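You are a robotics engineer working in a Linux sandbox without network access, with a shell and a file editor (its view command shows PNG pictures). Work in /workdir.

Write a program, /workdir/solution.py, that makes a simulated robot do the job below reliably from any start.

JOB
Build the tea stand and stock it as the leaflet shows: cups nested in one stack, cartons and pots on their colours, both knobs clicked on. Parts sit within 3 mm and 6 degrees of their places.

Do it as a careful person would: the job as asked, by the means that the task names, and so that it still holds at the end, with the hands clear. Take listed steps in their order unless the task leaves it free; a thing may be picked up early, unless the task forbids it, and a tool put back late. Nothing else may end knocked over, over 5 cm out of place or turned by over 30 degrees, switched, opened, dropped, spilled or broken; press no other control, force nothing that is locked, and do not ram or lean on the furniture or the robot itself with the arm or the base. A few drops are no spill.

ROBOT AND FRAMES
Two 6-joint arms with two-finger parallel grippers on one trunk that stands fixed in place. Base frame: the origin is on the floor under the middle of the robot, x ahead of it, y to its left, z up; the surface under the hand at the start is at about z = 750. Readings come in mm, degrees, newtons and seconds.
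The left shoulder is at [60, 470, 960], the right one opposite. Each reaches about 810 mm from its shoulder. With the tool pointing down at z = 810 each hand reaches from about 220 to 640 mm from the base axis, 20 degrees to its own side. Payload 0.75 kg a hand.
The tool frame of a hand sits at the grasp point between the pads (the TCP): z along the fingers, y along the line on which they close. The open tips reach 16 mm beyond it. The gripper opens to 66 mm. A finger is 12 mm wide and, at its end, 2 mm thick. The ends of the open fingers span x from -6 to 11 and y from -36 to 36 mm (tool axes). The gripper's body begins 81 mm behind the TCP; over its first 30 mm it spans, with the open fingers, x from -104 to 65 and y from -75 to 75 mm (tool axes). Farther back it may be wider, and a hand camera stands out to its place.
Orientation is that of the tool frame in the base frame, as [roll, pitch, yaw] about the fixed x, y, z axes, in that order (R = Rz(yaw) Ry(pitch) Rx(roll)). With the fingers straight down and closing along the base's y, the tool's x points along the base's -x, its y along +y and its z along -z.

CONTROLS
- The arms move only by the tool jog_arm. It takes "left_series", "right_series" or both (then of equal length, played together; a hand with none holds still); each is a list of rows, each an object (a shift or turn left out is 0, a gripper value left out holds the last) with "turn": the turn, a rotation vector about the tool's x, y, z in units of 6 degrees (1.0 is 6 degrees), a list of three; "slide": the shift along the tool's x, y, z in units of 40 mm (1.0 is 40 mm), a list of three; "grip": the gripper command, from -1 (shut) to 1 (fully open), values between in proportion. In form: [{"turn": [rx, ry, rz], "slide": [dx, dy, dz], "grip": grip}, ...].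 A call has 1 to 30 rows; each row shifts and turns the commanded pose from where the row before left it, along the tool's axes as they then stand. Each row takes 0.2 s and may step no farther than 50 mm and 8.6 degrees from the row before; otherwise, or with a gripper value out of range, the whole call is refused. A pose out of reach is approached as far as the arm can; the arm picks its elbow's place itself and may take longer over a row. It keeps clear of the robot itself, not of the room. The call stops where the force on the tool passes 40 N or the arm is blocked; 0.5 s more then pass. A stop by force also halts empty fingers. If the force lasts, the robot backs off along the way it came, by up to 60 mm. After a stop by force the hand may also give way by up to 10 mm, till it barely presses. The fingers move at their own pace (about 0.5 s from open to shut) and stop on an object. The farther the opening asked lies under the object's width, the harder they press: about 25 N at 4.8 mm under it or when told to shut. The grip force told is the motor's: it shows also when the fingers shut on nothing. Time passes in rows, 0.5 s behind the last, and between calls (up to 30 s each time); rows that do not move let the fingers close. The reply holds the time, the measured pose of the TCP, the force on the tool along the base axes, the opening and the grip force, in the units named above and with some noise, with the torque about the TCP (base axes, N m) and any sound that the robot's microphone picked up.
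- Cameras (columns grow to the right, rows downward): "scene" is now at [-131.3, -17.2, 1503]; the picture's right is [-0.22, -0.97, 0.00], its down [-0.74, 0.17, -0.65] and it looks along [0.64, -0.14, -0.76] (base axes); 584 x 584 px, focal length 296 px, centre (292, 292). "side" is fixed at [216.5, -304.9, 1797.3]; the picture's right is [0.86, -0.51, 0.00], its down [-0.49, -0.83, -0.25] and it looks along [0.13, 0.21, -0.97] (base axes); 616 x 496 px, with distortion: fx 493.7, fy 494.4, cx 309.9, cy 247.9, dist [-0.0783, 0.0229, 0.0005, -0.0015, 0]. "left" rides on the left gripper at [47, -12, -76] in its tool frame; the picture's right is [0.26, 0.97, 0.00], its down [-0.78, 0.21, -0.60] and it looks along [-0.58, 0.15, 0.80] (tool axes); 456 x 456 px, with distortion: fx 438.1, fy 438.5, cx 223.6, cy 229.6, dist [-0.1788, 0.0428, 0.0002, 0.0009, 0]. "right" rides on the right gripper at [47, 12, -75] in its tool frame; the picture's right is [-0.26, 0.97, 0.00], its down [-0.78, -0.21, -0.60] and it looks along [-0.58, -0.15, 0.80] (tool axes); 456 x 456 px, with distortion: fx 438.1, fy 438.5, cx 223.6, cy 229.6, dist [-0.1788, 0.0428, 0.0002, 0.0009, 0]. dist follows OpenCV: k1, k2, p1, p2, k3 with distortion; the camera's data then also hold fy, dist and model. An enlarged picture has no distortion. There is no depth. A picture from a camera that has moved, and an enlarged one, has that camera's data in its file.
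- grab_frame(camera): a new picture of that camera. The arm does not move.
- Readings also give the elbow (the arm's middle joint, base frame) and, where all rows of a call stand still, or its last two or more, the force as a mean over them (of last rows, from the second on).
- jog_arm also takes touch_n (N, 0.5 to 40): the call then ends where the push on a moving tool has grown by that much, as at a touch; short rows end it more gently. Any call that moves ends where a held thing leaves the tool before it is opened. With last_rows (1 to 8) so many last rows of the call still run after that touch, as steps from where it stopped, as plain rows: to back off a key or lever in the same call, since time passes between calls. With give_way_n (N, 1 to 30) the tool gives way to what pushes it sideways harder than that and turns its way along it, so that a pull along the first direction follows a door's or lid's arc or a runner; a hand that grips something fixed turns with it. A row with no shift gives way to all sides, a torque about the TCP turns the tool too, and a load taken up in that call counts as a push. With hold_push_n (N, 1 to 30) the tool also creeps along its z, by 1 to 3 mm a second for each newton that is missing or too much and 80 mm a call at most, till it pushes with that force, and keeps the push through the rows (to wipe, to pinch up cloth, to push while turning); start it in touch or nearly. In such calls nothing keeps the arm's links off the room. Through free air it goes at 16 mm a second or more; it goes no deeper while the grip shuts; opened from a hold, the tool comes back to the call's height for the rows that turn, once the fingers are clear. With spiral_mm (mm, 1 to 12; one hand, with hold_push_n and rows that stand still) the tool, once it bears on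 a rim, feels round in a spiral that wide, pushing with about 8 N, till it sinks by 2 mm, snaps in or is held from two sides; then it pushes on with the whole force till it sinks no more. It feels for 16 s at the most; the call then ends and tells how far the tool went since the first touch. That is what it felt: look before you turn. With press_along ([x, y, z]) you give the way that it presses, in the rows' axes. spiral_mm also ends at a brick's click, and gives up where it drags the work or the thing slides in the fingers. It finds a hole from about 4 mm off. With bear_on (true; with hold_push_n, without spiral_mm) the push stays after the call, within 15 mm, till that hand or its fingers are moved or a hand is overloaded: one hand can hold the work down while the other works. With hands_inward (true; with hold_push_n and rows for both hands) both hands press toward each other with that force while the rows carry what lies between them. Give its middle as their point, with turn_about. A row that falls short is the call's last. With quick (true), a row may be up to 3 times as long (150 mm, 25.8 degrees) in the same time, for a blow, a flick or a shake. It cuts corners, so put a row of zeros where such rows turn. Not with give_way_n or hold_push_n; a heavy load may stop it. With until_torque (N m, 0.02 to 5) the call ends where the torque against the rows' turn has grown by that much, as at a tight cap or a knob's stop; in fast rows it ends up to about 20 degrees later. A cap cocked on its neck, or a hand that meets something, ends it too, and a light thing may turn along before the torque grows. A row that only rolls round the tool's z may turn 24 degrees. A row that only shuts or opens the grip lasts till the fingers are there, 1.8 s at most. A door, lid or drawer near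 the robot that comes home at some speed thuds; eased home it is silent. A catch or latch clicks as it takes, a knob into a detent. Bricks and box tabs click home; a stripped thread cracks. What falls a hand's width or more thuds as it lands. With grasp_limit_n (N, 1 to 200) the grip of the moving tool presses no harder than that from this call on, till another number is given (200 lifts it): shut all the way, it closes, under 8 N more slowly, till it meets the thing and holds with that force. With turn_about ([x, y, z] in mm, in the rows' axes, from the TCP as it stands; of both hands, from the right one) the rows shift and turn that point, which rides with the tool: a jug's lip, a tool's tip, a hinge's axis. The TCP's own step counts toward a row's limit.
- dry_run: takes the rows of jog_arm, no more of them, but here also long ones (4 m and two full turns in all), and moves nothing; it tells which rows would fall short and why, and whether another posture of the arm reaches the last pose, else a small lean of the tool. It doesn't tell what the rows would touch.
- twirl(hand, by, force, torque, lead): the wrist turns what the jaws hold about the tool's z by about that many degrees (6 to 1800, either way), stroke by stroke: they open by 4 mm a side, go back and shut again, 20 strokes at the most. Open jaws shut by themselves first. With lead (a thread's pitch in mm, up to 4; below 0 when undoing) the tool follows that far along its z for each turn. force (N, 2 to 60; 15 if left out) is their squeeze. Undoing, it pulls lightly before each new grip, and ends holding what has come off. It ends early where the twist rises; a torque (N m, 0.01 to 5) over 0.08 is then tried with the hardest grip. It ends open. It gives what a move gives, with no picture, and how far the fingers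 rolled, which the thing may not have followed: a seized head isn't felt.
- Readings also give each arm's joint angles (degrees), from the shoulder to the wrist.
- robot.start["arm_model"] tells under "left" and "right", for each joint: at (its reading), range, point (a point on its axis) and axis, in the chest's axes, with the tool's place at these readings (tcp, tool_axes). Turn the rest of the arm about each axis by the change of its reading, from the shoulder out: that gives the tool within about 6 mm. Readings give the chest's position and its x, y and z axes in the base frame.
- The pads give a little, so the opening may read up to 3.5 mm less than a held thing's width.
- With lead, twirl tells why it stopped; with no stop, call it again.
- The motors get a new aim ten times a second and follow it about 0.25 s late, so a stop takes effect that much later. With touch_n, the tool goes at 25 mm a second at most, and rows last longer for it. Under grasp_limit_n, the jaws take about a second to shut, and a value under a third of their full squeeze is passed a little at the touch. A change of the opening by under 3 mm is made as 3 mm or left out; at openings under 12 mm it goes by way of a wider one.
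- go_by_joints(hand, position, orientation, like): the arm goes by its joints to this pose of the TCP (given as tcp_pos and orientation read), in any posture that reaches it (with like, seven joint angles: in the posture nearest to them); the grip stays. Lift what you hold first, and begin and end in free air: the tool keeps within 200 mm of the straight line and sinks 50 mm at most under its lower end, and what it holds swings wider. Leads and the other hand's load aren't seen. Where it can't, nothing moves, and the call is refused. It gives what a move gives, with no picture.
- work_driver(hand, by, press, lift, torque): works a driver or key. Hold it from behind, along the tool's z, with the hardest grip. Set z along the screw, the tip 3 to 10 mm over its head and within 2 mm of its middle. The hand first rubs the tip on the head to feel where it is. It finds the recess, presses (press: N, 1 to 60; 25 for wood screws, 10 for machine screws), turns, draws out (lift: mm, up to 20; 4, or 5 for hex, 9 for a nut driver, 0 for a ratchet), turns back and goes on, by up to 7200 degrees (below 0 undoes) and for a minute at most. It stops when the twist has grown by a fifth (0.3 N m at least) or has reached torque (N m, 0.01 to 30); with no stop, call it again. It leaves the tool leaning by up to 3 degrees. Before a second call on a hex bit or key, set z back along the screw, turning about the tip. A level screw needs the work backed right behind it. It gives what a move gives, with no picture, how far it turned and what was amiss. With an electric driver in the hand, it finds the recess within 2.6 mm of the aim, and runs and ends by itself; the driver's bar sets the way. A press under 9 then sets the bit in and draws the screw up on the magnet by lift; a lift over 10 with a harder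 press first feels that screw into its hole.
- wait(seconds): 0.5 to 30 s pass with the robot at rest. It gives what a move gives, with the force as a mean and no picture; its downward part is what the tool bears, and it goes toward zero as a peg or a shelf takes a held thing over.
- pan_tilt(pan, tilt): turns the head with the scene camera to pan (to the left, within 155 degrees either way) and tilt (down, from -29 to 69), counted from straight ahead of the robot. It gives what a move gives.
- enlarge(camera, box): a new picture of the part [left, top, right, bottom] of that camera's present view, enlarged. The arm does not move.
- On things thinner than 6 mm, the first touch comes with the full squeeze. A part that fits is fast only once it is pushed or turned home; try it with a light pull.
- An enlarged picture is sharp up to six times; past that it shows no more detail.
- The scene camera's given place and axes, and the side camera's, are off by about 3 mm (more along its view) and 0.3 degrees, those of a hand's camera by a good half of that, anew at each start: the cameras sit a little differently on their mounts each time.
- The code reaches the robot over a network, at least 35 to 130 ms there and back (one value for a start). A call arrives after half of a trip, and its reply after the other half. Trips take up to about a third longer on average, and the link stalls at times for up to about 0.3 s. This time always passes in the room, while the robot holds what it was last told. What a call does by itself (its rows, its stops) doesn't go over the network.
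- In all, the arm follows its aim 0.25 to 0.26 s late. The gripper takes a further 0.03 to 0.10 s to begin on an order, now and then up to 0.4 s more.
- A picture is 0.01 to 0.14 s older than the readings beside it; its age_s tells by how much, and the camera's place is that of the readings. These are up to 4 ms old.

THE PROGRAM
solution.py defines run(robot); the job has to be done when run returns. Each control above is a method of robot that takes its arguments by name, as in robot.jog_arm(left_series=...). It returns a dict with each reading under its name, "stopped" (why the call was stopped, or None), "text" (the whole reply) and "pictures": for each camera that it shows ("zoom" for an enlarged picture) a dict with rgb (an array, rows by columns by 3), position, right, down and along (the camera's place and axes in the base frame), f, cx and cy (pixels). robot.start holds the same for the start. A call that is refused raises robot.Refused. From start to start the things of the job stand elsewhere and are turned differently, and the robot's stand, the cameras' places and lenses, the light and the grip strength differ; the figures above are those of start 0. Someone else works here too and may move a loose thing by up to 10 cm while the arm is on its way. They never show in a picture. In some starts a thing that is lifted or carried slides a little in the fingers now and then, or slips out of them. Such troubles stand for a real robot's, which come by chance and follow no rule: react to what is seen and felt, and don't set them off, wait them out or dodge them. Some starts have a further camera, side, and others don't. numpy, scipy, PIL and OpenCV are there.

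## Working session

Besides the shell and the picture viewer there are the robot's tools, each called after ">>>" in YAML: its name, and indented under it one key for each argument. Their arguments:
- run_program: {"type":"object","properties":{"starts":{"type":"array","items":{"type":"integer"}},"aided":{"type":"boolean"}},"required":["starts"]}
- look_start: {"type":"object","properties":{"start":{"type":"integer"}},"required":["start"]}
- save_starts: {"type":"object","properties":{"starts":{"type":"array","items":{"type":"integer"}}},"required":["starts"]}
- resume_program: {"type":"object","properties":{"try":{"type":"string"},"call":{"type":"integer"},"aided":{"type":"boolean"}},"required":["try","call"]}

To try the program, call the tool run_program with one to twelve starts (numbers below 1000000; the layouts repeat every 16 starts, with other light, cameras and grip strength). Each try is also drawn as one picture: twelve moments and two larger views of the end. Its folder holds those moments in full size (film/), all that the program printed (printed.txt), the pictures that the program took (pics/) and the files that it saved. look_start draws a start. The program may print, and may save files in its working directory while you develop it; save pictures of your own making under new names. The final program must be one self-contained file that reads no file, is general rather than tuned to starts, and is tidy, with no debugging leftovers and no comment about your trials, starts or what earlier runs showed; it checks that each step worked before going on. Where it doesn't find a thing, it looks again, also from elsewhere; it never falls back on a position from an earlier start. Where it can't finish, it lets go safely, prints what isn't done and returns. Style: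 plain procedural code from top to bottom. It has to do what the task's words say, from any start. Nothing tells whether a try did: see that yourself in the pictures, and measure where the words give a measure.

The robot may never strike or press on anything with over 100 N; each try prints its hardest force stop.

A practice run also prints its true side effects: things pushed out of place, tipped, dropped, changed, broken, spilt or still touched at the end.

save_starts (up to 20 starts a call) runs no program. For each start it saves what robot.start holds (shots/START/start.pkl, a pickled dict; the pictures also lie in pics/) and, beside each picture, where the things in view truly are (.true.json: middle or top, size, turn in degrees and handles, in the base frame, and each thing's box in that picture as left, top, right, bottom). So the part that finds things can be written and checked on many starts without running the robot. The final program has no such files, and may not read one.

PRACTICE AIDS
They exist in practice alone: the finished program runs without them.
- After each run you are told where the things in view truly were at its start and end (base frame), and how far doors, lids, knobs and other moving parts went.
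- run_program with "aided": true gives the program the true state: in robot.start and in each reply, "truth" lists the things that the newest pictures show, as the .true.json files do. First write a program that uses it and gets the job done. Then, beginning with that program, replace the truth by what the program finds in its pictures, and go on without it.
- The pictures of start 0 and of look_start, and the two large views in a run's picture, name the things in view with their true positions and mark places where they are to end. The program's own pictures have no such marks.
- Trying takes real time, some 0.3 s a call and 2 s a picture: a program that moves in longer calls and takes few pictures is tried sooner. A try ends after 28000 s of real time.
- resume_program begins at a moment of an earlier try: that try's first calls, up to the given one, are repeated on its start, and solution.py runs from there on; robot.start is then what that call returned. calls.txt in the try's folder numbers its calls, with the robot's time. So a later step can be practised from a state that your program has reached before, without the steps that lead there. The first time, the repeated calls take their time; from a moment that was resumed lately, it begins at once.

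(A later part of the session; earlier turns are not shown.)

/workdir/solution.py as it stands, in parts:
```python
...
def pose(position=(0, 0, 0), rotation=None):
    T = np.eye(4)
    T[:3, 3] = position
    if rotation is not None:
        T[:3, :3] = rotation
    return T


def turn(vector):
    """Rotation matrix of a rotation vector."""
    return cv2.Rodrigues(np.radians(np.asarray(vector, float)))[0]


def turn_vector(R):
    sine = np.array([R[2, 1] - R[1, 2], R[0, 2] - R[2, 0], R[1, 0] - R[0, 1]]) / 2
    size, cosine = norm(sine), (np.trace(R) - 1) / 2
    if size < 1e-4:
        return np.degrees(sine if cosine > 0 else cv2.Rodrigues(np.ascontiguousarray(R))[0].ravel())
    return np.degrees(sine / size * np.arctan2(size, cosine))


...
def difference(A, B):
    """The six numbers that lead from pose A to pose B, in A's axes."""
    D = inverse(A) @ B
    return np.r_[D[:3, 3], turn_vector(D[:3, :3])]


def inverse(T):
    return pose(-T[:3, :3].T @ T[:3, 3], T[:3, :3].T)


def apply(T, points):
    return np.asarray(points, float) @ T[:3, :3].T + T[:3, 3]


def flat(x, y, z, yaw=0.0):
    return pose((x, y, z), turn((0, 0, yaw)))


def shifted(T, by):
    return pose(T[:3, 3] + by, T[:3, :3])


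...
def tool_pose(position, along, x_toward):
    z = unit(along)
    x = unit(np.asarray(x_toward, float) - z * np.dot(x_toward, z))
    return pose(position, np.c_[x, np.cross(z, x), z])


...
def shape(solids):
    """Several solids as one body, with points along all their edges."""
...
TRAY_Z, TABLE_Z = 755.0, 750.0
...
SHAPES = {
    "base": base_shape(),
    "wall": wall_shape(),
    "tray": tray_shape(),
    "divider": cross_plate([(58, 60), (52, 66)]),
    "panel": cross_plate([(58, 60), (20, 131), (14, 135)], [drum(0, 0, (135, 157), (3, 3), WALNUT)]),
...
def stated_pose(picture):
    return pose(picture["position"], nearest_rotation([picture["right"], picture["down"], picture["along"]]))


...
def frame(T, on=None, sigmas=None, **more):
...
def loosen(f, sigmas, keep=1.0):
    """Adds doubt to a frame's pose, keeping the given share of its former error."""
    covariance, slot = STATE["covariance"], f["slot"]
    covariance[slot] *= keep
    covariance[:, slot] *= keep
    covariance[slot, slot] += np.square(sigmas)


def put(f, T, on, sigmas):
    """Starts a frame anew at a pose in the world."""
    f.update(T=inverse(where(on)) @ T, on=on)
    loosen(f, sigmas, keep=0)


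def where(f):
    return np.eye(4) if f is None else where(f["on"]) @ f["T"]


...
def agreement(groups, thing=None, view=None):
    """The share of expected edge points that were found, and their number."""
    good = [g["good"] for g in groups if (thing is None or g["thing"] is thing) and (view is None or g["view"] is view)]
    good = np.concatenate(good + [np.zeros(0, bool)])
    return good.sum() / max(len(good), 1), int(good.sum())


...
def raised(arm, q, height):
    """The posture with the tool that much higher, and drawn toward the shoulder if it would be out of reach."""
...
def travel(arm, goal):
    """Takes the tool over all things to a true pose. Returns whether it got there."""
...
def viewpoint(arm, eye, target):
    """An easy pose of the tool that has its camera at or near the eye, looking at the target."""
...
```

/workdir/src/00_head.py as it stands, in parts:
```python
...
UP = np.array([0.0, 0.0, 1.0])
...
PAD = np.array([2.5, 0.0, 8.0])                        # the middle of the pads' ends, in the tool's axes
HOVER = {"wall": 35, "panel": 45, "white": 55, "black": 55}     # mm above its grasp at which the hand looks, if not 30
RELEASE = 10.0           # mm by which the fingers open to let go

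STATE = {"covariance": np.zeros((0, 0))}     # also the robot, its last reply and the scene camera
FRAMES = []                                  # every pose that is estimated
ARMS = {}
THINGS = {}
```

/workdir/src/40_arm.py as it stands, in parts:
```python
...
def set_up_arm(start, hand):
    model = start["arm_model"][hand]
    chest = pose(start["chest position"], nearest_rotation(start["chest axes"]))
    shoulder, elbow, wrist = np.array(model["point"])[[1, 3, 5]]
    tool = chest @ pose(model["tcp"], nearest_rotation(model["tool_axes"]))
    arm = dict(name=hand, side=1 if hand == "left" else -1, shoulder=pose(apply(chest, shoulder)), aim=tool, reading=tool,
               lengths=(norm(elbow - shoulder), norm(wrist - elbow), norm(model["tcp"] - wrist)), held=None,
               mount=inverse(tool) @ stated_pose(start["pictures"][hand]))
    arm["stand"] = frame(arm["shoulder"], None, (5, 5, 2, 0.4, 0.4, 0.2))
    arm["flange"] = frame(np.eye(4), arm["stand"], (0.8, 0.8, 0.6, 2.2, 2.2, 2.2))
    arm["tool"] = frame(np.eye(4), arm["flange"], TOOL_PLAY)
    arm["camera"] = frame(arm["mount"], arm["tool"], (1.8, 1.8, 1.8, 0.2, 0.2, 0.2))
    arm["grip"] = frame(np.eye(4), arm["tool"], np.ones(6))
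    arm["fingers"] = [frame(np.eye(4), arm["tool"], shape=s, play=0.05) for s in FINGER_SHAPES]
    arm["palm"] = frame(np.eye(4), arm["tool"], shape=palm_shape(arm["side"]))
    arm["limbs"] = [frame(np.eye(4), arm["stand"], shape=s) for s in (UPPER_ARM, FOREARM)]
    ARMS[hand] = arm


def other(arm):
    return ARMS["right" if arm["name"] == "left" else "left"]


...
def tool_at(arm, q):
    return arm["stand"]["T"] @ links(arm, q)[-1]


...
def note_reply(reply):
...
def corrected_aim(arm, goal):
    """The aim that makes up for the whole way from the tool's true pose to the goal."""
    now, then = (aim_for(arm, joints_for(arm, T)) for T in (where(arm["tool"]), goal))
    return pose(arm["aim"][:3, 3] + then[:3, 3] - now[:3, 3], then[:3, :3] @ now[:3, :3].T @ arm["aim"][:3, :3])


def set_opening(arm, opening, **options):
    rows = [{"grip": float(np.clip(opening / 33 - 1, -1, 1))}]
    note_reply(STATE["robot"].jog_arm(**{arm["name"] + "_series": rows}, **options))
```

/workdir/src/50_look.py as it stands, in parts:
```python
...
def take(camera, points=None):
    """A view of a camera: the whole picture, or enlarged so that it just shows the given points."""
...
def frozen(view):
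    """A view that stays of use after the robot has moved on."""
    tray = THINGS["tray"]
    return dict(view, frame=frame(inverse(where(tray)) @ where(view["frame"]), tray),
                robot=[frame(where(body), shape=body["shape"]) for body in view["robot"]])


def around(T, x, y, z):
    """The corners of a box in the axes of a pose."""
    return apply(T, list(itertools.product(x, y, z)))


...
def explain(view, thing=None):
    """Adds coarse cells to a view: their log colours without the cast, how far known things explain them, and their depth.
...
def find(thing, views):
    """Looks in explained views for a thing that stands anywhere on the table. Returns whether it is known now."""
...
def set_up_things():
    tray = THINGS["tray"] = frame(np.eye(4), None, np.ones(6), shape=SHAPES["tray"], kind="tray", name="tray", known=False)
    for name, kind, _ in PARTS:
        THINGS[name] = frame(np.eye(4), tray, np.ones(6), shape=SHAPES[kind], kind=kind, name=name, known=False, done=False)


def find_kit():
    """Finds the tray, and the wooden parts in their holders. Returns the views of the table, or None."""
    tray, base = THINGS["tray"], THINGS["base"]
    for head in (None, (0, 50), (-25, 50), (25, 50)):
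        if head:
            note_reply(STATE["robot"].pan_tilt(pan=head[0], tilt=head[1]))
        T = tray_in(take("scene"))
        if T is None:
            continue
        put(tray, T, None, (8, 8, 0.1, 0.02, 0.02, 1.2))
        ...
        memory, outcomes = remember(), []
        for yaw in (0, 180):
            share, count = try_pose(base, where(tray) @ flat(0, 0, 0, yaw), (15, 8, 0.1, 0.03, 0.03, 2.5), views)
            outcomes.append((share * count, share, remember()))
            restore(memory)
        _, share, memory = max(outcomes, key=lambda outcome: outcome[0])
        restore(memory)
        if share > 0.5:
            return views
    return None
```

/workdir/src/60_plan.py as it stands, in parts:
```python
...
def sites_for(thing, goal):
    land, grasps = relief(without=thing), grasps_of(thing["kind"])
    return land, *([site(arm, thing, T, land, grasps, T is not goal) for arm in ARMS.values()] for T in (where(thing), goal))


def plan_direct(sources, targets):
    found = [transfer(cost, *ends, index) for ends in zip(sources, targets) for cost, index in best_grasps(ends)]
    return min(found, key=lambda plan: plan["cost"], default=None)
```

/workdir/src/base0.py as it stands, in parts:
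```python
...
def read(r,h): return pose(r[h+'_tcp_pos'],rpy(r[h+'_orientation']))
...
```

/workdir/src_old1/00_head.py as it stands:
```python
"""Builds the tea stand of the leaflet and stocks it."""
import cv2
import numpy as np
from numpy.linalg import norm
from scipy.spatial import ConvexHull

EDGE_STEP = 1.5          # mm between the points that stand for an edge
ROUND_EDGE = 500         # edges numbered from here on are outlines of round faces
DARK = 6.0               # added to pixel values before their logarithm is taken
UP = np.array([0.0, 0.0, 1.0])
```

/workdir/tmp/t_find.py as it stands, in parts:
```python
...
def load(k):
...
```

```bash
cd /workdir && cat > src/70_handle.py <<'E'
# ---------------------------------------------------------------- fine moves

def look(arm, points):
    """Corrects what is believed, from the hand's own camera and from enlarged views of the points by the other two."""
    cameras = ["scene"] + ([other(arm)["name"]] if other(arm)["resting"] else [])
    return observe([take(camera, points) for camera in cameras] + [take(arm["name"])])


def surroundings(thing, T, margin=25):
    low, high = thing["shape"]["low"] - margin, thing["shape"]["high"] + margin
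    return around(T, *zip(low, high))


def align(arm, goal, tolerance=0.6):
    """Turns the tool as in the goal and brings it over the goal, at its present height."""
    for _ in range(3):
        tool = where(arm["tool"])
        if norm(difference(tool, goal)[3:]) < tolerance:
            break
        jog(arm, [corrected_aim(arm, shifted(goal, (tool[2, 3] - goal[2, 3]) * UP))], 15)


def slack(arm):
    """How far the tool is above its aim: some millimetres when it has come down freely, and more where it presses."""
    return arm["reading"][2, 3] - arm["aim"][2, 3]


def descend(arm, point, target, share=0.55, least=1.0, steer=True, press=5.0):
    """Lowers a point of the tool to a target in ever smaller steps. Returns False where it comes to bear on something.

    The joints' friction is steady only while they keep turning one way, so the tool never rises on its way."""
    last, free = np.zeros(3), np.inf
    for _ in range(40):
        before = apply(where(arm["tool"]), point)
        error = target - before
        if error[2] > -0.25:
            return True
        shift = 0.4 * error + 0.5 * (error - last) if steer else np.zeros(3)
        shift[2] = max(error[2], min(-least, share * error[2])) - max(-slack(arm), 0)
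        last = error
        if jog(arm, [shifted(arm["aim"], shift)], 12):
            return False
        if apply(where(arm["tool"]), point)[2] - before[2] < min(0.6 * shift[2], -0.3):
            free = slack(arm)
        if slack(arm) > min(free, FREE_SLACK) + press:
            return False
    return False


def rise(arm, height):
    """Lifts the tool straight up by about that much, or as far as the arm reaches."""
    goal = shifted(where(arm["tool"]), height * UP)
    for _ in range(3):
        lack = goal[2, 3] - where(arm["tool"])[2, 3]
        if lack < 3:
            break
        target = tool_at(arm, raised(arm, arm["q"], lack))
        aim = corrected_aim(arm, target)
        jog(arm, [shifted(aim, max(slack(arm) + 9, 0) * UP)], 14)


def relax(arm):
    """Takes the push out of the arm, so that the hand does not jump as it lets go."""
    offset = arm["aim"][:3, 3] - arm["reading"][:3, 3]
    jog(arm, [shifted(arm["aim"], np.clip(offset, (-1.5, -1.5, -2), (1.5, 1.5, 6)) - offset)])


# ---------------------------------------------------------------- taking hold and letting go

def holds(arm):
    return arm["held"] is not None and arm["opening"] > arm["grasp"]["width"] - (9 if arm["grasp"]["width"] > 12 else 4.2)


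def attach(arm, thing, grasp):
    """Lets a thing ride with the hand that has shut on it, squared up between the pads."""
    T = inverse(where(arm["tool"])) @ where(thing)
    nominal = inverse(grasp["T"])
    pad = apply(inverse(T), PAD)
    if not thing["shape"]["round"]:
        R = turn(np.degrees(np.cross(T[:3, :3] @ nominal[1, :3], (0, 1, 0)))) @ T[:3, :3]
        T = pose(PAD - R @ pad, R)
    T[1, 3] -= apply(T, apply(grasp["T"], PAD))[1]
    put(arm["grip"], where(arm["tool"]), arm["tool"], (0.8, 0.25, 0.8, 0.5, 1.0, 0.5))
    put(thing, where(arm["tool"]) @ T, arm["grip"], np.full(6, 0.05))
    arm.update(held=thing, grasp=grasp)


def let_go(arm, carrier):
    thing = arm["held"]
    relax(arm)
    put(thing, where(thing), carrier, (0.8, 0.8, 0.8, 1, 1, 0.5))
    arm["held"] = None
    set_opening(arm, arm["grasp"]["width"] + RELEASE)


def pick(arm, thing, plan):
    """Takes a thing from where it stands. Returns whether the hand holds it."""
    grasp = plan["grasp"]
    hold = inverse(where(thing)) @ plan["start"] @ grasp["T"]
    arm["resting"] = False
    set_opening(arm, grasp["opening"])
    if not travel(arm, shifted(where(thing) @ hold, HOVER.get(thing["kind"], 30) * UP)):
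        return False
    loosen(thing, (1, 1, 0.1, 0.1, 0.1, 0.1 if thing["shape"]["round"] else 1))
    if agreement(look(arm, surroundings(thing, where(thing))), thing)[0] < 0.4:
        return False
    goal = where(thing) @ hold
    align(arm, goal, 1.0)
    if not descend(arm, PAD, apply(goal, PAD), least=2.0):
        return False
    look(arm, surroundings(thing, where(thing)))
    set_opening(arm, 0, grasp_limit_n=SQUEEZE.get(thing["kind"], 200))
    attach(arm, thing, grasp)
    rise(arm, 25)
    return holds(arm)


def hand_pose(arm, T):
    """The pose of the tool that brings what it holds to T."""
    return T @ inverse(where(arm["held"])) @ where(arm["tool"])


def lower_held(arm, T, height, foot=(0, 0, 0), **options):
    """Lowers what the hand holds till a point of it is that high above where it would be in T."""
    point = apply(inverse(where(arm["tool"])) @ where(arm["held"]), foot)
    return descend(arm, point, apply(T, foot) + height * UP, **options)


def look_held(arm, T):
    loosen(arm["grip"], (0.5, 0.1, 0.5, 0.2, 0.7, 0.2))
    return look(arm, surroundings(arm["held"], T))


E
python - <<'E'
s=open('/workdir/src/00_head.py').read()
s=s.replace('''
STATE = {''','''FREE_SLACK = 7.0         # mm that the tool stays above its aim, at the most, when it comes down freely
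SQUEEZE = {"cup": 4, "green": 10, "red": 10, "yellow": 10}      # N, for things that give in a full grip

STATE = {''')
open('/workdir/src/00_head.py','w').write(s)
s=open('/workdir/src/40_arm.py').read()
s=s.replace('held=None,','held=None, resting=False,')
open('/workdir/src/40_arm.py','w').write(s)
E
cat > src/80_job.py <<'E'
# ---------------------------------------------------------------- the job

def tray_point(arm, point):
    """A point in the tray's axes, with x counted toward this arm's side."""
    return apply(where(THINGS["tray"]), np.multiply(point, (-arm["side"], 1, 1)))


def go_and_see(arm, eye, target):
    T = viewpoint(arm, eye, target)
    arm["resting"] = False
    if T is None or not travel(arm, T):
        return []
    view = take(arm["name"])
    return [frozen(view)] if observe([view]) else []


def rest(arm):
    """Takes a hand aside, to where its camera sees the stand."""
    if not arm["resting"]:
        set_opening(arm, 66)
        go_and_see(arm, tray_point(arm, (470, -150, 330)), apply(where(THINGS["base"]), (0, 0, 50)))
        arm["resting"] = True


def survey():
    """Finds all parts, and the errors of both arms. Returns whether the kit was found."""
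    STATE["floor"] = TRAY_Z + 160
    for arm in ARMS.values():
        travel(arm, tool_pose((300, arm["side"] * 520, 1080), -UP, (-1, 0, 0)))
    views = [frozen(view) for view in find_kit()]
    if not views:
        return False
    for arm in ARMS.values():
        for eye, target in SURVEY_LOOKS:
            views += go_and_see(arm, tray_point(arm, eye), tray_point(arm, target))
        rest(arm)
    for view in views:
        explain(view)
    for kinds in 2 * (("cup",), CARTONS, POTS, ("knob",)):
        for thing in THINGS.values():
            if thing["kind"] in kinds and not thing["known"]:
                find(thing, views)
    STATE["floor"] = TABLE_Z
    return True


def set_up(robot):
    start = robot.start
    STATE.update(robot=robot, wide=start["pictures"])
    STATE["scene"] = frame(np.eye(4), frame(stated_pose(start["pictures"]["scene"])), (3, 3, 5, 0.3, 0.3, 0.3))
    for hand in ("left", "right"):
        set_up_arm(start, hand)
    note_reply(start)
    set_up_things()


E
python - <<'E'
s=open('/workdir/src/00_head.py').read()
s=s.replace('''
STATE = {''','''SURVEY_LOOKS = (((250, -120, 400), (80, 0, 20)), ((100, -260, 350), (40, -70, 20)), ((330, -60, 420), (260, -30, 0)))

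STATE = {''')
open('/workdir/src/00_head.py','w').write(s)
s=open('/workdir/src/50_look.py').read()
s=s.replace('''            return views
    return None''','''            return views
    return []''').replace('Returns the views of the table, or None.','Returns the views of the table, if it has.')
open('/workdir/src/50_look.py','w').write(s)
E
cat > src/wrap.py <<'E'
# ======================================== development only
import pickle,time,os,glob
np.set_printoptions(precision=2,suppress=True,linewidth=200)
DEV=dict(n=0,calls=0,log=None,pics=True)
def L(*a):
    if DEV['log'] is None: DEV['log']=open('log.txt','w')
    print('[%d t%.0f c%.0f]'%(DEV['calls'],STATE.get('reply',{}).get('time_s',0),time.process_time()),*a,file=DEV['log'],flush=True)
class Counting:
    def __init__(s,r): s.r=r; s.start=r.start; s.Refused=r.Refused
    def __getattr__(s,k):
        f=getattr(s.r,k)
        def g(**kw):
            DEV['calls']+=1
            return f(**kw)
        return g
def draw(view,groups):
    im=view['rgb'].astype(np.float32); gain=230/np.percentile(im[::4,::4],98)
    im=(255*np.clip(im*gain/255,0,1)**.85).astype(np.uint8)
    for g in groups:
        if g['view'] is view:
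            for p,ok in zip(g['pixels'],g['good']):
                cv2.circle(im,tuple(np.round((p-.5)*16).astype(int).tolist()),14,(0,255,0) if ok else (255,0,255),-1,cv2.LINE_AA,4)
    return cv2.resize(im,(520,520),interpolation=cv2.INTER_AREA) if im.shape[0]>520 else cv2.copyMakeBorder(im,0,520-im.shape[0],0,520-im.shape[1],0)
def rel(t,to=None):
    D=inverse(where(THINGS['base']) if to is None else to)@where(t); return np.r_[D[:3,3],turn_vector(D[:3,:3])]
_observe=observe
def observe(views,things=None):
    if DEV.get('in'): return _observe(views,things)
    DEV['in']=True
    before={h:where(a['tool']) for h,a in ARMS.items()}; held={h:inverse(before[h])@where(a['held']) for h,a in ARMS.items() if a['held']}
    try: G=_observe(views,things)
    finally: DEV['in']=False
    DEV['n']+=1
    if DEV['pics']: cv2.imwrite('v%03d.jpg'%DEV['n'],np.hstack([draw(v,G) for v in views])[...,::-1])
    h=views[-1]['camera']; txt=''
    if h in ARMS:
        txt='corr %s'%difference(before[h],where(ARMS[h]['tool']))
        if h in held: txt+=' slip %s %s'%(difference(held[h],inverse(where(ARMS[h]['tool']))@where(ARMS[h]['held'])),[agreement(G,ARMS[h]['held'],v)[1] for v in views])
    L('look',DEV['n'],' '.join('%s %.2f'%(v['camera'][0],agreement(G,view=v)[0]) for v in views),txt)
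    return G
_jog=jog
def jog(arm,aims,stride=30.0,**o):
    a=arm['aim']; b=where(arm['tool']); r=_jog(arm,aims,stride,**o); T=where(arm['tool'])
    if DEV.get('jogs',True) or r:
        L('  jog',arm['name'][0],len(aims),'d',(aims[-1][:3,3]-a[:3,3]).round(1),'mv',(T[:3,3]-b[:3,3]).round(1),'off',(arm['reading'][:3,3]-arm['aim'][:3,3]).round(1),'F',np.round(STATE['reply'][arm['name']+'_contact_force']),'w',arm['opening'],r or '',rel(arm['held'],DEV['goal']) if arm['held'] and DEV.get('goal') is not None else '')
    return r
def checkpoint(tag):
    r=STATE.pop('robot'); sh={k:b.pop('skin',None) for k,b in SHAPES.items()}
    pickle.dump((STATE,FRAMES,ARMS,THINGS,DEV['calls']),open('cp_%s.pkl'%tag,'wb')); STATE['robot']=r
    for k,b in SHAPES.items():
        if sh[k] is not None: b['skin']=sh[k]
    L('checkpoint',tag)
def resume(robot):
    "state saved at the moment that robot.start shows, or False"
    t=robot.start['time_s']
    if t<1: return False
    best=None
    for f in glob.glob('/workdir/runs/*/cp_*.pkl'):
        if f.split('/')[-2]==RESUME[0] and f.endswith('cp_%s.pkl'%RESUME[1]): best=f
    S,F,A,T,calls=pickle.load(open(best,'rb'))
    STATE.update(S); FRAMES[:]=F; ARMS.update(A); THINGS.update(T); DEV['calls']=calls
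    for th in THINGS.values(): th['shape']=SHAPES[th['kind']]
    STATE['robot']=robot
    return True
def describe(p):
    G=p['grasp']['T']
    return '%s cost %.1f at %s along %s'%(p['arm']['name'],p['cost'],apply(G,PAD).round(),(p['start']@G)[:3,2])
E
cat > src/e6.py <<'E'
RESUME=None
def run(robot):
    robot=Counting(robot)
    set_up(robot); survey(); L([n for n,t in THINGS.items() if not t['known']])
    note_reply(robot.wait(seconds=.5)); checkpoint('survey')
    B=where(THINGS['base'])
    for name,T in (('far wall',flat(0,42,18)),('near wall',flat(0,-42,18))):
        thing=THINGS[name]; goal=where(THINGS['base'])@T
        land,S,E=sites_for(thing,goal); plan=plan_direct(S,E); arm=plan['arm']; L(name,describe(plan))
        place=inverse(where(THINGS['base']))@plan['end']; DEV['goal']=None
        ok=pick(arm,thing,plan); L('picked',ok,arm['opening'])
        G=lambda: where(THINGS['base'])@place
        travel(arm,hand_pose(arm,shifted(G(),25*UP)))
        DEV['goal']=G()
        look_held(arm,G()); align(arm,hand_pose(arm,G()),.3); look_held(arm,G()); DEV['goal']=G()
        lower_held(arm,G(),13,share=.4,least=.6); look_held(arm,G()); DEV['goal']=G()
        note_reply(robot.wait(seconds=.5)); checkpoint(name[0]+'wall')
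        r=lower_held(arm,G(),0,share=.1,least=.7); L('lowered',r); look_held(arm,G())
        L('held at',rel(thing,G()))
        let_go(arm,THINGS['base']); look(arm,surroundings(thing,G())); L('at',rel(thing,G())); rise(arm,40)
        break
E
cat src/[0-9]*.py src/wrap.py src/e6.py > solution.py
```

```text
(no output)
```

>>> run_program:
  starts: [0]

```text
start 0: the program ran to its end; ended at 147 s after 102 calls; force stops 0; side effects: none; picture: runs/018_start0/film.png
truly, at the start (base frame, mm): stand base middle [467.0, -141.0, 768.0], turned -91.0 degrees; long wall middle [374.0, -139.0, 783.0], turned -91.0 degrees; long wall middle [321.0, -139.0, 783.0], turned -91.0 degrees; short divider middle [515.0, -347.0, 788.0], turned -91.0 degrees; short divider middle [514.0, -387.0, 788.0], turned -91.0 degrees; tall end panel middle [514.0, -427.0, 833.0], turned -91.0 degrees; tall end panel middle [513.0, -467.0, 833.0], turned -91.0 degrees; top rail middle [570.0, -142.0, 776.0], turned -91.0 degrees; small tea cup middle [321.0, 199.0, 786.0], turned -145.0 degrees; small tea cup middle [441.0, 175.0, 786.0], turned -91.0 degrees; small tea cup middle [548.0, 196.0, 786.0], turned 22.0 degrees; small tea cup middle [355.0, 57.0, 786.0], turned 1.0 degrees; small tea cup middle [429.0, 82.0, 786.0], turned -91.0 degrees; tea carton middle [392.0, -405.0, 794.0], turned -91.0 degrees; tea carton middle [391.0, -465.0, 794.0], turned -91.0 degrees; tea carton middle [410.0, -345.0, 794.0], turned 149.0 degrees
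truly, at the end (base frame, mm): stand base middle [467.0, -141.0, 768.0], turned -91.0 degrees; long wall middle [508.0, -142.0, 801.0], turned 89.0 degrees; long wall middle [321.0, -139.0, 783.0], turned -91.0 degrees; short divider middle [515.0, -347.0, 788.0], turned -91.0 degrees; short divider middle [514.0, -387.0, 788.0], turned -91.0 degrees; tall end panel middle [514.0, -427.0, 833.0], turned -91.0 degrees; tall end panel middle [513.0, -467.0, 833.0], turned -91.0 degrees; top rail middle [570.0, -142.0, 776.0], turned -91.0 degrees; small tea cup middle [321.0, 199.0, 786.0], turned -145.0 degrees; small tea cup middle [441.0, 175.0, 786.0], turned -91.0 degrees; small tea cup middle [548.0, 196.0, 786.0], turned 22.0 degrees; small tea cup middle [355.0, 57.0, 786.0], turned 1.0 degrees; small tea cup middle [429.0, 82.0, 786.0], turned -91.0 degrees; tea carton middle [392.0, -405.0, 794.0], turned -91.0 degrees; tea carton middle [391.0, -465.0, 794.0], turned -91.0 degrees; tea carton middle [410.0, -345.0, 794.0], turned 149.0 degrees
```

```bash
cd /workdir && sed -n '/checkpoint survey/,$p' runs/018_start0/log.txt | cut -c1-190
```

```text
[30 t77 c28] checkpoint survey
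[30 t77 c28] far wall right cost 0.2 at [ 0.  0. 42.] along [ 0.01  0.   -1.  ]
[32 t79 c29]   jog r 2 d [ 0.3 -0.8 27.7] mv [ 0.4  0.5 28.3] off [ 0.2  0.5 -4.6] F [-1.  2. -5.] w 24.2  
[33 t85 c29]   jog r 25 d [  44.9  396.2 -165.7] mv [  43.3  395.5 -156.3] off [-1.4 -3.7  1.4] F [-7. -8. -1.] w 24.2  
[34 t86 c29]   jog r 2 d [ -0.6  -0.4 -60. ] mv [  4.3   4.7 -54.3] off [3.4 1.1 7.1] F [1. 1. 3.] w 24.2  
[37 t86 c31] look 10 s 0.94 l 0.89 r 0.88 corr [-0.47 -0.84  0.53 -0.01  0.1  -0.09]
[38 t89 c31]   jog r 1 d [ -2.2  -0.2 -23.6] mv [  1.3  -0.1 -22.2] off [ 5.  -0.2  7. ] F [1. 0. 4.] w 24.2  
[39 t90 c31]   jog r 1 d [ -2.1  -0.  -11.4] mv [ -3.    0.3 -12. ] off [ 4.1 -0.   6.4] F [ 1. -0.  3.] w 24.2  
[40 t91 c31]   jog r 1 d [ 1.2 -0.3 -4.8] mv [-1.4 -1.2 -6.6] off [ 1.5 -1.   4.6] F [-3. -4.  2.] w 24.2  
[41 t92 c31]   jog r 1 d [ 1.  1. -2.] mv [-0.  -0.1 -3.2] off [ 0.5 -2.1  3.4] F [-6. -6.  3.] w 24.2  
[44 t92 c33] look 11 s 0.93 l 0.90 r 0.87 corr [ 0.36  0.24  0.52 -0.04  0.   -0.  ]
[46 t96 c33]   jog r 1 d [ 0.   0.2 38.1] mv [-2.5 -2.3 24.6] off [-0.2 -4.7 -9.9] F [ 0. -1. -6.] w 5.1  
[46 t96 c33] picked True 5.1
[47 t97 c33]   jog r 2 d [ 0.2 -4.4 41.1] mv [-2.9 -3.4 38.9] off [ -3.2  -3.5 -12.1] F [-2. -1. -7.] w 5.1  
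[49 t106 c33]   jog r 20 d [136.1  -0.9  -0.2] mv [140.3   2.8  13.9] off [0.4 1.6 1.3] F [-8. -6. -0.] w 5.1  
[50 t107 c33]   jog r 1 d [ -0.3  -0.2 -30. ] mv [  0.5   0.4 -25.5] off [1.1 2.1 5.8] F [1. 1. 2.] w 5.1  
[53 t107 c36] look 12 s 0.96 l 0.91 r 0.91 corr [ 1.2  -2.16  0.84 -0.05  0.11 -0.05] slip [-0.32 -0.43  0.75 -0.37 -0.13  0.51] [117, 53, 53]
[54 t110 c36]   jog r 1 d [ 0.3 -1.1  0.1] mv [-3.4 -0.5 -4.5] off [-1.8  1.1  0.2] F [-15.  -9.  -0.] w 5.1  [ 0.29  4.   28.17  0.59  0.52  0.01]
[55 t111 c36]   jog r 1 d [ 3.7 -0.6 -0.1] mv [ 5.5  0.1 -0.8] off [-0.1  1.9 -0.6] F [3. 3. 1.] w 5.1  [ 1.13 -2.15 27.36 -0.18 -0.2  -0.38]
[56 t112 c36]   jog r 1 d [-1.8 -0.8  0. ] mv [-1.4 -0.8  0.1] off [ 0.3  1.9 -0.6] F [0. 2. 1.] w 5.1  [ 0.11 -0.37 27.44  0.3   0.03 -0.09]
[59 t112 c38] look 13 s 0.96 l 0.92 r 0.89 corr [-0.04 -0.15  0.13 -0.05  0.01 -0.04] slip [-0.06  0.11 -0.44  0.04 -0.02 -0.04] [88, 71, 54]
[60 t114 c38]   jog r 1 d [-0.5  1.5 -6.2] mv [ 0.8  2.3 -0.9] off [2.  1.3 4.5] F [2. 2. 3.] w 5.1  [ 0.95 -1.56 25.79 -0.11 -0.32 -0.09]
[61 t115 c38]   jog r 1 d [-1.1 -1.7 -5.1] mv [-1.1 -1.1 -5.7] off [2.  1.9 3.9] F [2. 2. 2.] w 5.1  [-0.15 -0.52 20.1  -0.11 -0.31 -0.11]
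[62 t116 c38]   jog r 1 d [ 0.3  0.6 -2.8] mv [-0.1  0.1 -3.2] off [1.6 1.4 3.6] F [-1. -1.  2.] w 5.1  [-0.13 -0.36 16.9  -0.01 -0.21 -0.11]
[63 t117 c38]   jog r 1 d [-0.1  0.  -1.6] mv [-0.1 -0.1 -1.8] off [1.5 1.2 3.3] F [-3. -1.  2.] w 5.1  [-0.22 -0.28 15.11 -0.01 -0.21 -0.11]
[64 t117 c38]   jog r 1 d [-0.1  0.1 -0.8] mv [ 0.3  0.1 -0.7] off [1.9 1.2 3.5] F [3. 2. 2.] w 5.1  [-0.12 -0.67 14.41 -0.11 -0.21 -0.11]
[65 t118 c38]   jog r 1 d [-0.5  0.  -0.6] mv [ 0.2  0.1 -0.3] off [2.6 1.3 3.8] F [2. 1. 2.] w 5.1  [ 0.07 -0.88 14.13 -0.11 -0.31 -0.11]
[66 t119 c38]   jog r 1 d [-0.5 -0.1 -0.6] mv [-0.1  0.  -0.2] off [2.9 1.4 4.2] F [2. 1. 2.] w 5.1  [-0.02 -0.79 13.92 -0.11 -0.21 -0.11]
[67 t120 c38]   jog r 1 d [-0.3  0.1 -0.6] mv [-0.4 -0.5 -1.9] off [2.8 0.8 2.9] F [2. 2. 2.] w 5.1  [-0.52 -0.41 12.02 -0.11 -0.21 -0.12]
[70 t120 c40] look 14 s 0.96 l 0.91 r 0.85 corr [ 0.36 -0.19  0.01 -0.05  0.    0.  ] slip [ 0.15  0.29  0.13  0.29  0.06 -0.05] [257, 113, 56]
[71 t123 c40] checkpoint fwall
[72 t124 c40]   jog r 1 d [ 0.4  0.  -1.1] mv [-0.1 -0.  -0.1] off [1.9 0.8 3.1] F [-4. -4.  1.] w 5.1  [-0.02  0.56 11.26  0.23 -0.15 -0.17]
[73 t124 c40]   jog r 1 d [ 0.3  0.  -1.1] mv [-0.3 -0.3 -2.1] off [1.3 0.5 2.1] F [-7. -5.  1.] w 5.1  [-0.42  1.    9.15  0.42 -0.04 -0.17]
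[74 t125 c40]   jog r 1 d [ 0.6  0.4 -0.9] mv [-0.1 -0.1 -1.3] off [0.6 0.1 1.8] F [-13. -10.   2.] w 5.1  [-0.6   1.17  7.85  0.52  0.07 -0.18]
[75 t126 c40]   jog r 1 d [ 0.6  0.3 -0.8] mv [ 0. -0.  0.] off [-0.  -0.2  2.5] F [-12.  -9.   2.] w 5.1  [-0.61  1.17  7.85  0.52  0.07 -0.18]
[76 t127 c40]   jog r 1 d [ 0.5  0.2 -0.8] mv [ 0.8  0.6 -1.6] off [0.3 0.1 1.7] F [-14. -10.   1.] w 5.1  [-0.08  0.36  6.25  0.52  0.17 -0.18]
[77 t127 c40]   jog r 1 d [-0.3 -0.2 -0.7] mv [ 0.  -0.  -0.1] off [0.6 0.3 2.3] F [-8. -6.  2.] w 5.1  [-0.08  0.36  6.15  0.52  0.17 -0.18]
[78 t128 c40]   jog r 1 d [ 0.1  0.  -0.7] mv [ 0.1  0.1 -0.3] off [0.5 0.4 2.7] F [-8. -6.  3.] w 5.1  [ 0.02  0.25  5.86  0.52  0.17 -0.18]
[79 t129 c40]   jog r 1 d [ 0.  -0.1 -0.7] mv [ 0.5  0.3 -0.1] off [1.  0.8 3.3] F [-0. -1.  4.] w 5.1  [ 0.41 -0.43  5.78  0.33  0.06 -0.18]
[80 t130 c40]   jog r 1 d [-0.5 -0.4 -0.7] mv [ 0.1  0.1 -0.1] off [1.6 1.2 3.9] F [1. 0. 4.] w 5.1  [ 0.51 -0.53  5.68  0.33  0.06 -0.18]
[81 t130 c40]   jog r 1 d [-0.3 -0.3 -0.7] mv [ 0.   0.1 -0.2] off [1.9 1.6 4.4] F [-0.  1.  5.] w 5.1  [ 0.61 -0.53  5.48  0.33  0.06 -0.18]
[82 t131 c40]   jog r 1 d [-0.2 -0.3 -0.7] mv [-0.1 -0.  -1.4] off [2.  1.9 3.7] F [3. 2. 4.] w 5.1  [ 0.69 -0.53  4.1   0.23 -0.04 -0.08]
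[83 t132 c40]   jog r 1 d [-0.2 -0.3 -0.7] mv [ 0.  -0.  -0.1] off [2.2 2.2 4.3] F [1. 2. 5.] w 5.1  [ 0.69 -0.54  4.    0.23 -0.04 -0.08]
[84 t133 c40]   jog r 1 d [-0.2 -0.3 -0.7] mv [ 0.  -0.  -0.1] off [2.4 2.5 4.9] F [8. 7. 8.] w 5.1  [ 0.69 -0.55  3.9   0.23 -0.04 -0.08]
[85 t133 c40]   jog r 1 d [-0.2 -0.3 -0.7] mv [0.1 0.1 0. ] off [2.8 2.8 5.6] F [9. 6. 8.] w 5.1  [ 0.79 -0.74  3.91  0.13 -0.04 -0.08]
[86 t134 c40]   jog r 1 d [-0.4 -0.4 -0.7] mv [-0.2 -0.   0. ] off [3.  3.2 6.3] F [9. 8. 7.] w 5.1  [ 0.96 -0.72  3.94 -0.06 -0.25 -0.08]
[87 t135 c40]   jog r 1 d [-0.3 -0.5 -0.7] mv [ 0. -0.  0.] off [3.2 3.6 7. ] F [10.  7.  9.] w 5.1  [ 0.95 -0.72  3.94 -0.06 -0.25 -0.08]
[88 t136 c40]   jog r 1 d [-0.3 -0.4 -0.7] mv [ 0.  -0.  -0.1] off [3.5 4.  7.6] F [8. 7. 9.] w 5.1  [ 1.04 -0.82  3.85 -0.16 -0.35 -0.09]
[89 t136 c40]   jog r 1 d [-0.4 -0.4 -0.7] mv [0.  0.1 0. ] off [3.9 4.6 8.3] F [8. 6. 8.] w 5.1  [ 1.13 -0.82  3.86 -0.15 -0.35 -0.09]
[90 t137 c40]   jog r 1 d [-0.3 -0.5 -0.7] mv [-1.   0.3 -3.6] off [3.3 5.4 5.4] F [4. 4. 3.] w 5.1  [ 1.52  0.16  0.27 -0.15 -0.45 -0.09]
[91 t138 c40]   jog r 1 d [ 0.5 -0.8 -0.3] mv [ 0. -0.  0.] off [2.7 6.2 5.7] F [2. 3. 4.] w 5.1  [ 1.51  0.16  0.28 -0.15 -0.45 -0.09]
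[92 t139 c40]   jog r 1 d [ 0.1 -0.6 -0.3] mv [ 0.  -0.  -0.1] off [2.7 6.8 5.9] F [11.  9.  7.] w 5.1  [ 1.59  0.15  0.19 -0.15 -0.55  0.  ]
[92 t139 c40] lowered True
[95 t139 c42] look 15 s 0.96 l 0.89 r 0.83 corr [ 0.29 -0.4   0.34 -0.02  0.01 -0.02] slip [-0.26 -0.06 -0.18 -0.09  0.4  -0.02] [163, 43, 45]
[95 t139 c42] held at [-0.36 -0.32 -0.31 -0.34 -0.07 -0.01]
[96 t142 c42]   jog r 1 d [1.9 3.4 3.9] mv [-0.9  1.7  0.2] off [0.6 3.2 2.2] F [-12.  -8.   1.] w 5.1  [ 1.33  0.89 -0.13  0.04  0.06  0.01]
[100 t143 c44] look 16 s 0.95 l 0.88 r 0.85 corr [-0.13 -0.14 -0.12  0.   -0.04 -0.02]
[100 t143 c44] at [-0.51  0.05 -0.25 -0.27  0.05 -0.08]
[101 t146 c44]   jog r 1 d [ 1.8 -0.3 51.6] mv [-2.7 -2.3 34.1] off [ -3.3   0.2 -15.4] F [-1.  0. -6.] w 16.1  
[102 t147 c44]   jog r 1 d [ 1.2 -0.4  6.4] mv [ 0.5 -0.2  5.4] off [ -4.    0.4 -16.4] F [ 1.  1. -5.] w 16.1  
```

View /workdir/runs/018_start0/v014.jpg

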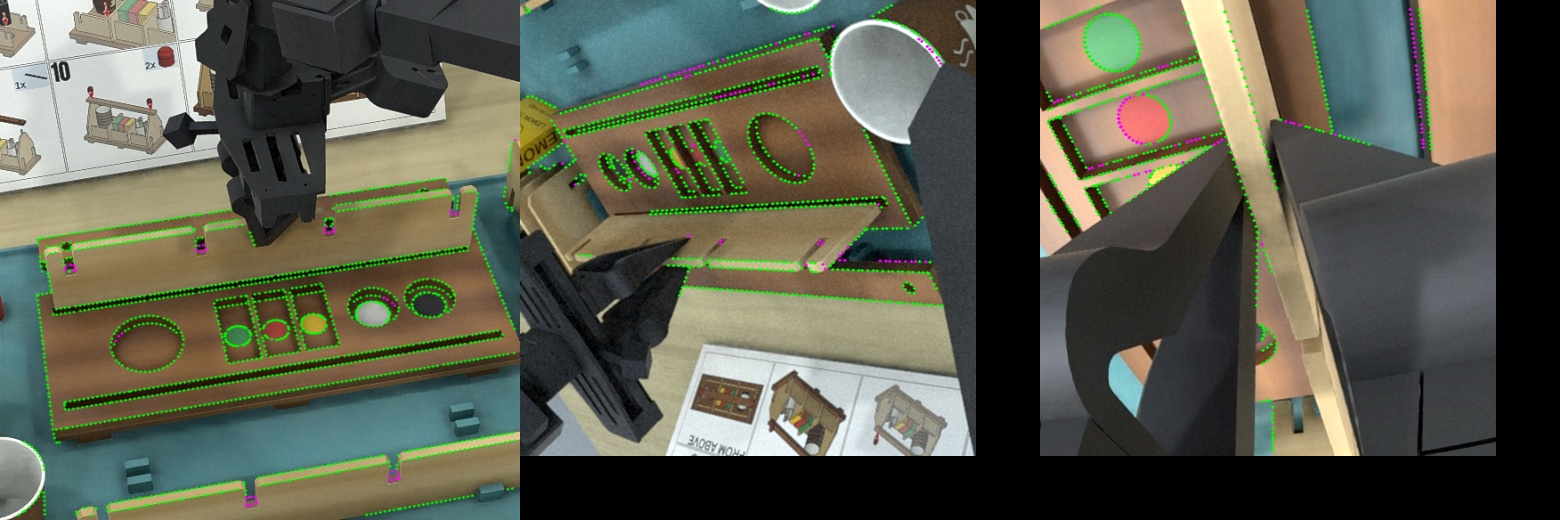

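```bash
cd /workdir && grep -n wait runs/018_start0/calls.txt | cut -c1-100; cat > src/e7.py <<'E'
RESUME=('018_start0','fwall')
def run(robot):
    robot=Counting(robot); resume(robot)
    arm=ARMS['right']; thing=arm['held']; place=flat(0,42,18,180)
    G=lambda: where(THINGS['base'])@place
    B0=where(THINGS['base'])
    DEV['goal']=G()
    for off in ((2,1.5,0),(-2.5,-1,0),(1.2,-2.5,0)):
        lower_held(arm,shifted(G(),off),8.5,share=.5,least=.7); look_held(arm,G()); L('before',rel(thing,G()))
        r=robot.jog_arm(right_series=[{}]*2,hold_push_n=8,spiral_mm=4); note_reply(r); L(r['stopped'],r['text'][:330].replace('\n',' '))
        L('off',arm['reading'][:3,3]-arm['aim'][:3,3],r['right_contact_force'])
        look_held(arm,G()); L('after',rel(thing,G()),'base',difference(B0,where(THINGS['base'])))
        arm['aim']=arm['reading']; rise(arm,28); align(arm,hand_pose(arm,G()),.3)
E
cat src/[0-9]*.py src/wrap.py src/e7.py > solution.py
```

```text
30:30 76.6 s wait
71:71 122.8 s wait
```

>>> resume_program:
  try: "018_start0"
  call: 71

```text
start 0: the program ran to its end; ended at 201 s after 40 calls; force stops 0; side effects: caddy wall1 is still touched; picture: runs/019_start0/film.png
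truly, at the start (base frame, mm): stand base middle [467.0, -141.0, 768.0], turned -91.0 degrees; long wall middle [374.0, -139.0, 783.0], turned -91.0 degrees; long wall middle [321.0, -139.0, 783.0], turned -91.0 degrees; short divider middle [515.0, -347.0, 788.0], turned -91.0 degrees; short divider middle [514.0, -387.0, 788.0], turned -91.0 degrees; tall end panel middle [514.0, -427.0, 833.0], turned -91.0 degrees; tall end panel middle [513.0, -467.0, 833.0], turned -91.0 degrees; top rail middle [570.0, -142.0, 776.0], turned -91.0 degrees; small tea cup middle [321.0, 199.0, 786.0], turned -145.0 degrees; small tea cup middle [441.0, 175.0, 786.0], turned -91.0 degrees; small tea cup middle [548.0, 196.0, 786.0], turned 22.0 degrees; small tea cup middle [355.0, 57.0, 786.0], turned 1.0 degrees; small tea cup middle [429.0, 82.0, 786.0], turned -91.0 degrees; tea carton middle [392.0, -405.0, 794.0], turned -91.0 degrees; tea carton middle [391.0, -465.0, 794.0], turned -91.0 degrees; tea carton middle [410.0, -345.0, 794.0], turned 149.0 degrees
truly, at the end (base frame, mm): stand base middle [467.0, -143.0, 768.0], turned -91.0 degrees; long wall middle [512.0, -146.0, 837.0], turned 88.0 degrees; long wall middle [321.0, -139.0, 783.0], turned -91.0 degrees; short divider middle [515.0, -347.0, 788.0], turned -91.0 degrees; short divider middle [514.0, -386.0, 788.0], turned -91.0 degrees; tall end panel middle [514.0, -426.0, 833.0], turned -91.0 degrees; tall end panel middle [513.0, -466.0, 833.0], turned -91.0 degrees; top rail middle [570.0, -142.0, 776.0], turned -91.0 degrees; small tea cup middle [321.0, 199.0, 786.0], turned -145.0 degrees; small tea cup middle [441.0, 175.0, 786.0], turned -91.0 degrees; small tea cup middle [548.0, 196.0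, 786.0], turned 22.0 degrees; small tea cup middle [355.0, 57.0, 786.0], turned 1.0 degrees; small tea cup middle [429.0, 82.0, 786.0], turned -91.0 degrees; tea carton middle [392.0, -405.0, 794.0], turned -91.0 degrees; tea carton middle [391.0, -465.0, 794.0], turned -91.0 degrees; tea carton middle [410.0, -345.0, 794.0], turned 149.0 degrees
```

```bash
cd /workdir && grep -v '  jog' runs/019_start0/log.txt | cut -c1-420; grep -A3 after runs/019_start0/log.txt | grep jog | cut -c1-170
```

```text
[75 t124 c2] look 1 s 0.96 l 0.91 r 0.85 corr [-0.12 -0.11  0.16 -0.04 -0.   -0.01] slip [-0.09 -0.04 -0.18 -0.06 -0.03 -0.03] [159, 68, 56]
[75 t124 c2] before [-2.19  0.44  7.5   0.5   0.24 -0.2 ]
[76 t143 c3] None time_s: 143.2 left_tcp_pos: [342.3, 259.2, 1039.1] left_orientation: [-139.6, 18.0, 134.2] left_contact_force: [0.4, -0.9, -0.8] left_mean force: [0.45, -0.2, -0.02] left_ft_torque: [-0.01, -0.02, 0.04] left_gripper_width: 66.0 left_finger_force: 0.0 left_joint angles: [14.3, 0.7, 0.0, 103.9, 42.5, 87.3, -45.1] left_elbow: [121.
[76 t143 c3] off [ 0.96  1.18 -8.79] [-11.2, -6.4, 10.7]
[79 t143 c4] look 2 s 0.96 l 0.89 r 0.80 corr [ 0.01 -0.31 -0.21  0.01  0.01  0.03] slip [-0.6  -0.18  0.94 -0.21  0.93 -0.12] [161, 47, 44]
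[79 t143 c4] after [-0.23 -0.65 -0.29 -1.11 -0.18  0.22] base [-0.13  1.13  0.1  -0.05 -0.03  0.17]
[90 t152 c6] look 3 s 0.82 l 0.89 r 0.78 corr [ 1.21  0.43  0.37 -0.09  0.12 -0.01] slip [-2.42  0.07 -0.43 -0.16  1.65 -0.27] [159, 67, 58]
[90 t152 c6] before [ 1.61 -2.04  7.14 -2.04  0.06  0.23]
[91 t171 c6] None time_s: 170.6 left_tcp_pos: [342.3, 259.2, 1039.2] left_orientation: [-139.6, 18.0, 134.1] left_contact_force: [0.0, -1.4, 0.3] left_mean force: [0.22, -0.11, -0.04] left_ft_torque: [-0.01, 0.04, 0.01] left_gripper_width: 66.0 left_finger_force: 0.0 left_joint angles: [14.3, 0.7, 0.0, 103.9, 42.5, 87.3, -45.1] left_elbow: [121.1
[91 t171 c6] off [ 3.75 -2.03 -2.63] [-11.3, -6.3, 9.6]
[94 t171 c7] look 4 s 0.97 l 0.90 r 0.76 corr [-1.03 -0.11 -0.25  0.   -0.01 -0.07] slip [ 0.87  0.51 -0.02  0.74  0.29  0.39] [202, 86, 42]
[94 t171 c7] after [ 2.79 -1.71  7.66 -0.72 -0.04  1.12] base [ 2.14  0.45 -0.13 -0.04  0.04 -0.1 ]
[104 t179 c8] look 5 s 0.97 l 0.91 r 0.82 corr [-0.02 -0.5   0.31 -0.07 -0.02 -0.09] slip [-0.29 -0.56  0.54 -0.63  1.19 -0.18] [249, 111, 57]
[104 t179 c8] before [-3.02 -4.22  7.89 -2.12 -0.01 -0.69]
[105 t197 c8] None time_s: 196.8 left_tcp_pos: [342.3, 259.2, 1039.3] left_orientation: [-139.6, 18.1, 134.1] left_contact_force: [-0.2, 0.8, 0.3] left_mean force: [0.09, -0.1, -0.05] left_ft_torque: [-0.01, 0.01, -0.01] left_gripper_width: 66.0 left_finger_force: 0.1 left_joint angles: [14.3, 0.6, 0.0, 103.9, 42.5, 87.3, -45.1] left_elbow: [121.1
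[105 t197 c8] off [ 2.88 -1.99 -4.68] [-9.8, -7.2, 10.3]
[108 t197 c9] look 6 s 0.97 l 0.91 r 0.82 corr [-0.01 -0.01  0.06 -0.03  0.   -0.01] slip [-0.29  0.17  0.14  0.19  0.71  1.07] [248, 120, 57]
[108 t197 c9] after [-3.47 -4.65  8.07 -2.6   0.12  0.3 ] base [ 2.31  0.49 -0.04 -0.04  0.02 -0.19]
[80 t146 c4]   jog r 1 d [ 1.6 -0.3 37.5] mv [-2.5 -5.1 11.4] off [ -4.3  -4.7 -25.9] F [-6. -4. -3.] w 5.1  [-6.69  2.58 11.17  1.3   1.74 -0.15]
[81 t147 c4]   jog r 1 d [ 1.4 -0.4 16.9] mv [ 0.1 -1.  10.9] off [ -5.6  -5.2 -31.9] F [ 1.  1. -6.] w 5.1  [-8.03  2.99 22.07  1.89  2.16 -0.14]
[82 t148 c4]   jog r 1 d [ 1.2 -0.4  6. ] mv [1.  0.  7.5] off [ -5.9  -4.7 -30.4] F [-0.  1. -5.] w 5.1  [-7.97  1.96 29.58  1.9   2.16 -0.23]
[95 t173 c7]   jog r 1 d [ 1.7 -0.8 37.3] mv [-4.2 -4.6  8.8] off [ -5.9  -3.7 -28.3] F [-0.  1. -5.] w 5.1  [-5.63  3.67 16.3   1.49  1.72  1.04]
[96 t174 c7]   jog r 1 d [ 1.2 -0.5 19.5] mv [ 2.4  0.3 20.2] off [ -4.8  -2.8 -27.6] F [-2. -0. -6.] w 5.1  [-5.27  1.4  36.53  1.6   1.73  1.07]
[97 t175 c7]   jog r 1 d [ 0.6  1.6 -0.2] mv [3.6 2.7 3.5] off [ -1.9  -1.5 -24.1] F [15. 11. -2.] w 5.1  [-1.12 -3.76 40.01 -0.29  0.13 -0.  ]
[109 t199 c9]   jog r 1 d [ 1.3 -0.3 37.5] mv [-4.6 -2.1 10.2] off [ -5.9  -1.8 -27.1] F [-3. -2. -5.] w 5.1  [-9.81  1.43 18.17 -0.07  2.14  0.54]
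[110 t200 c9]   jog r 1 d [ 1.1 -0.3 18.2] mv [ 1.3 -0.7 15.8] off [ -5.7  -2.1 -29.5] F [ 1.  2. -6.] w 5.1  [-10.6    0.48  33.98   0.44   2.25   0.49]
[111 t201 c9]   jog r 1 d [ 0.7  6.3 -0.2] mv [3.4 5.3 1.8] off [ -3.1  -3.  -27.7] F [ 7.  5. -3.] w 5.1  [-3.47 -3.31 35.83 -0.08  0.14 -0.26]
```

```bash
cd /workdir && cat > src/e7.py <<'E'
RESUME=('018_start0','fwall')
def wiggle(arm,radius,s):
    c=shifted(arm['aim'],(slack(arm)-s)*UP)
    a=np.arange(1,13)*np.pi/4
    jog(arm,[shifted(c,radius*min(1,k/2+.5)*np.array([np.cos(x),np.sin(x),0])) for k,x in enumerate(a)]+[c])
def run(robot):
    robot=Counting(robot); resume(robot); DEV['jogs']=False
    arm=ARMS['right']; thing=arm['held']; place=flat(0,42,18,180)
    G=lambda: where(THINGS['base'])@place
    B0=where(THINGS['base'])
    S=lambda t: L(t,rel(thing,G()),'off',(arm['reading'][:3,3]-arm['aim'][:3,3]).round(1),STATE['reply']['right_contact_force'])
    for mode,off,yaw in (('w',(1.2,0,0),0),('w',(-1,1,0),.3),('w',(0,-1.2,0),-.4),('t',(1.2,0,0),0),('t',(-1,1,0),.5),('t',(0,-1.2,0),-.5)):
        g=lambda: shifted(G(),off)@flat(0,0,0,yaw)
        if mode=='w':
            align(arm,hand_pose(arm,g()),.3); look_held(arm,G())
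            r=lower_held(arm,g(),5.5,share=.4,least=.7,press=2); S('touch %s'%r)
            for radius in (3,4,5):
                if rel(thing,G())[2]<5: break
                wiggle(arm,radius,1); S(' wiggled')
        else:
            toward=np.sign(-G()[0,1]); foot=np.array([0,3*toward,0])
            tilted=lambda f: g()@pose((0,0,0))@pose((2*f,0,0),turn((-12*toward*f,0,0))@turn((0,-1.2*f,0)))@pose(-foot*f)
            align(arm,hand_pose(arm,tilted(1)),.7); look_held(arm,G())
            r=lower_held(arm,tilted(1),6,share=.5,least=1.5,press=3); S('touch %s'%r)
            push=G()[:3,:3]@(-5,5*toward,0)
            c=shifted(arm['aim'],(slack(arm)-3)*UP); jog(arm,[c,shifted(c,push)],2); S(' pushed'); look_held(arm,G()); S(' seen')
            pivot=pose(apply(where(thing),foot)); spin=turn_vector(G()[:3,:3]@where(thing)[:3,:3].T)
            A=arm['aim']; bias=A[:3,3]-arm['reading'][:3,3]
            jog(arm,[shifted(pivot@pose(rotation=turn(spin*f))@inverse(pivot)@shifted(A,-bias),bias*(1,1,1)-f*push*.4-f*3*UP) for f in np.linspace(.1,1,10)]); S(' upright')
        r=lower_held(arm,G(),0,share=.5,least=2,steer=False,press=6); look_held(arm,G()); S('END %s %s'%(mode,r)); L('base',difference(B0,where(THINGS['base'])))
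        relax(arm); rise(arm,24)
E
cat src/[0-9]*.py src/wrap.py src/e7.py > solution.py
```

```text
(no output)
```

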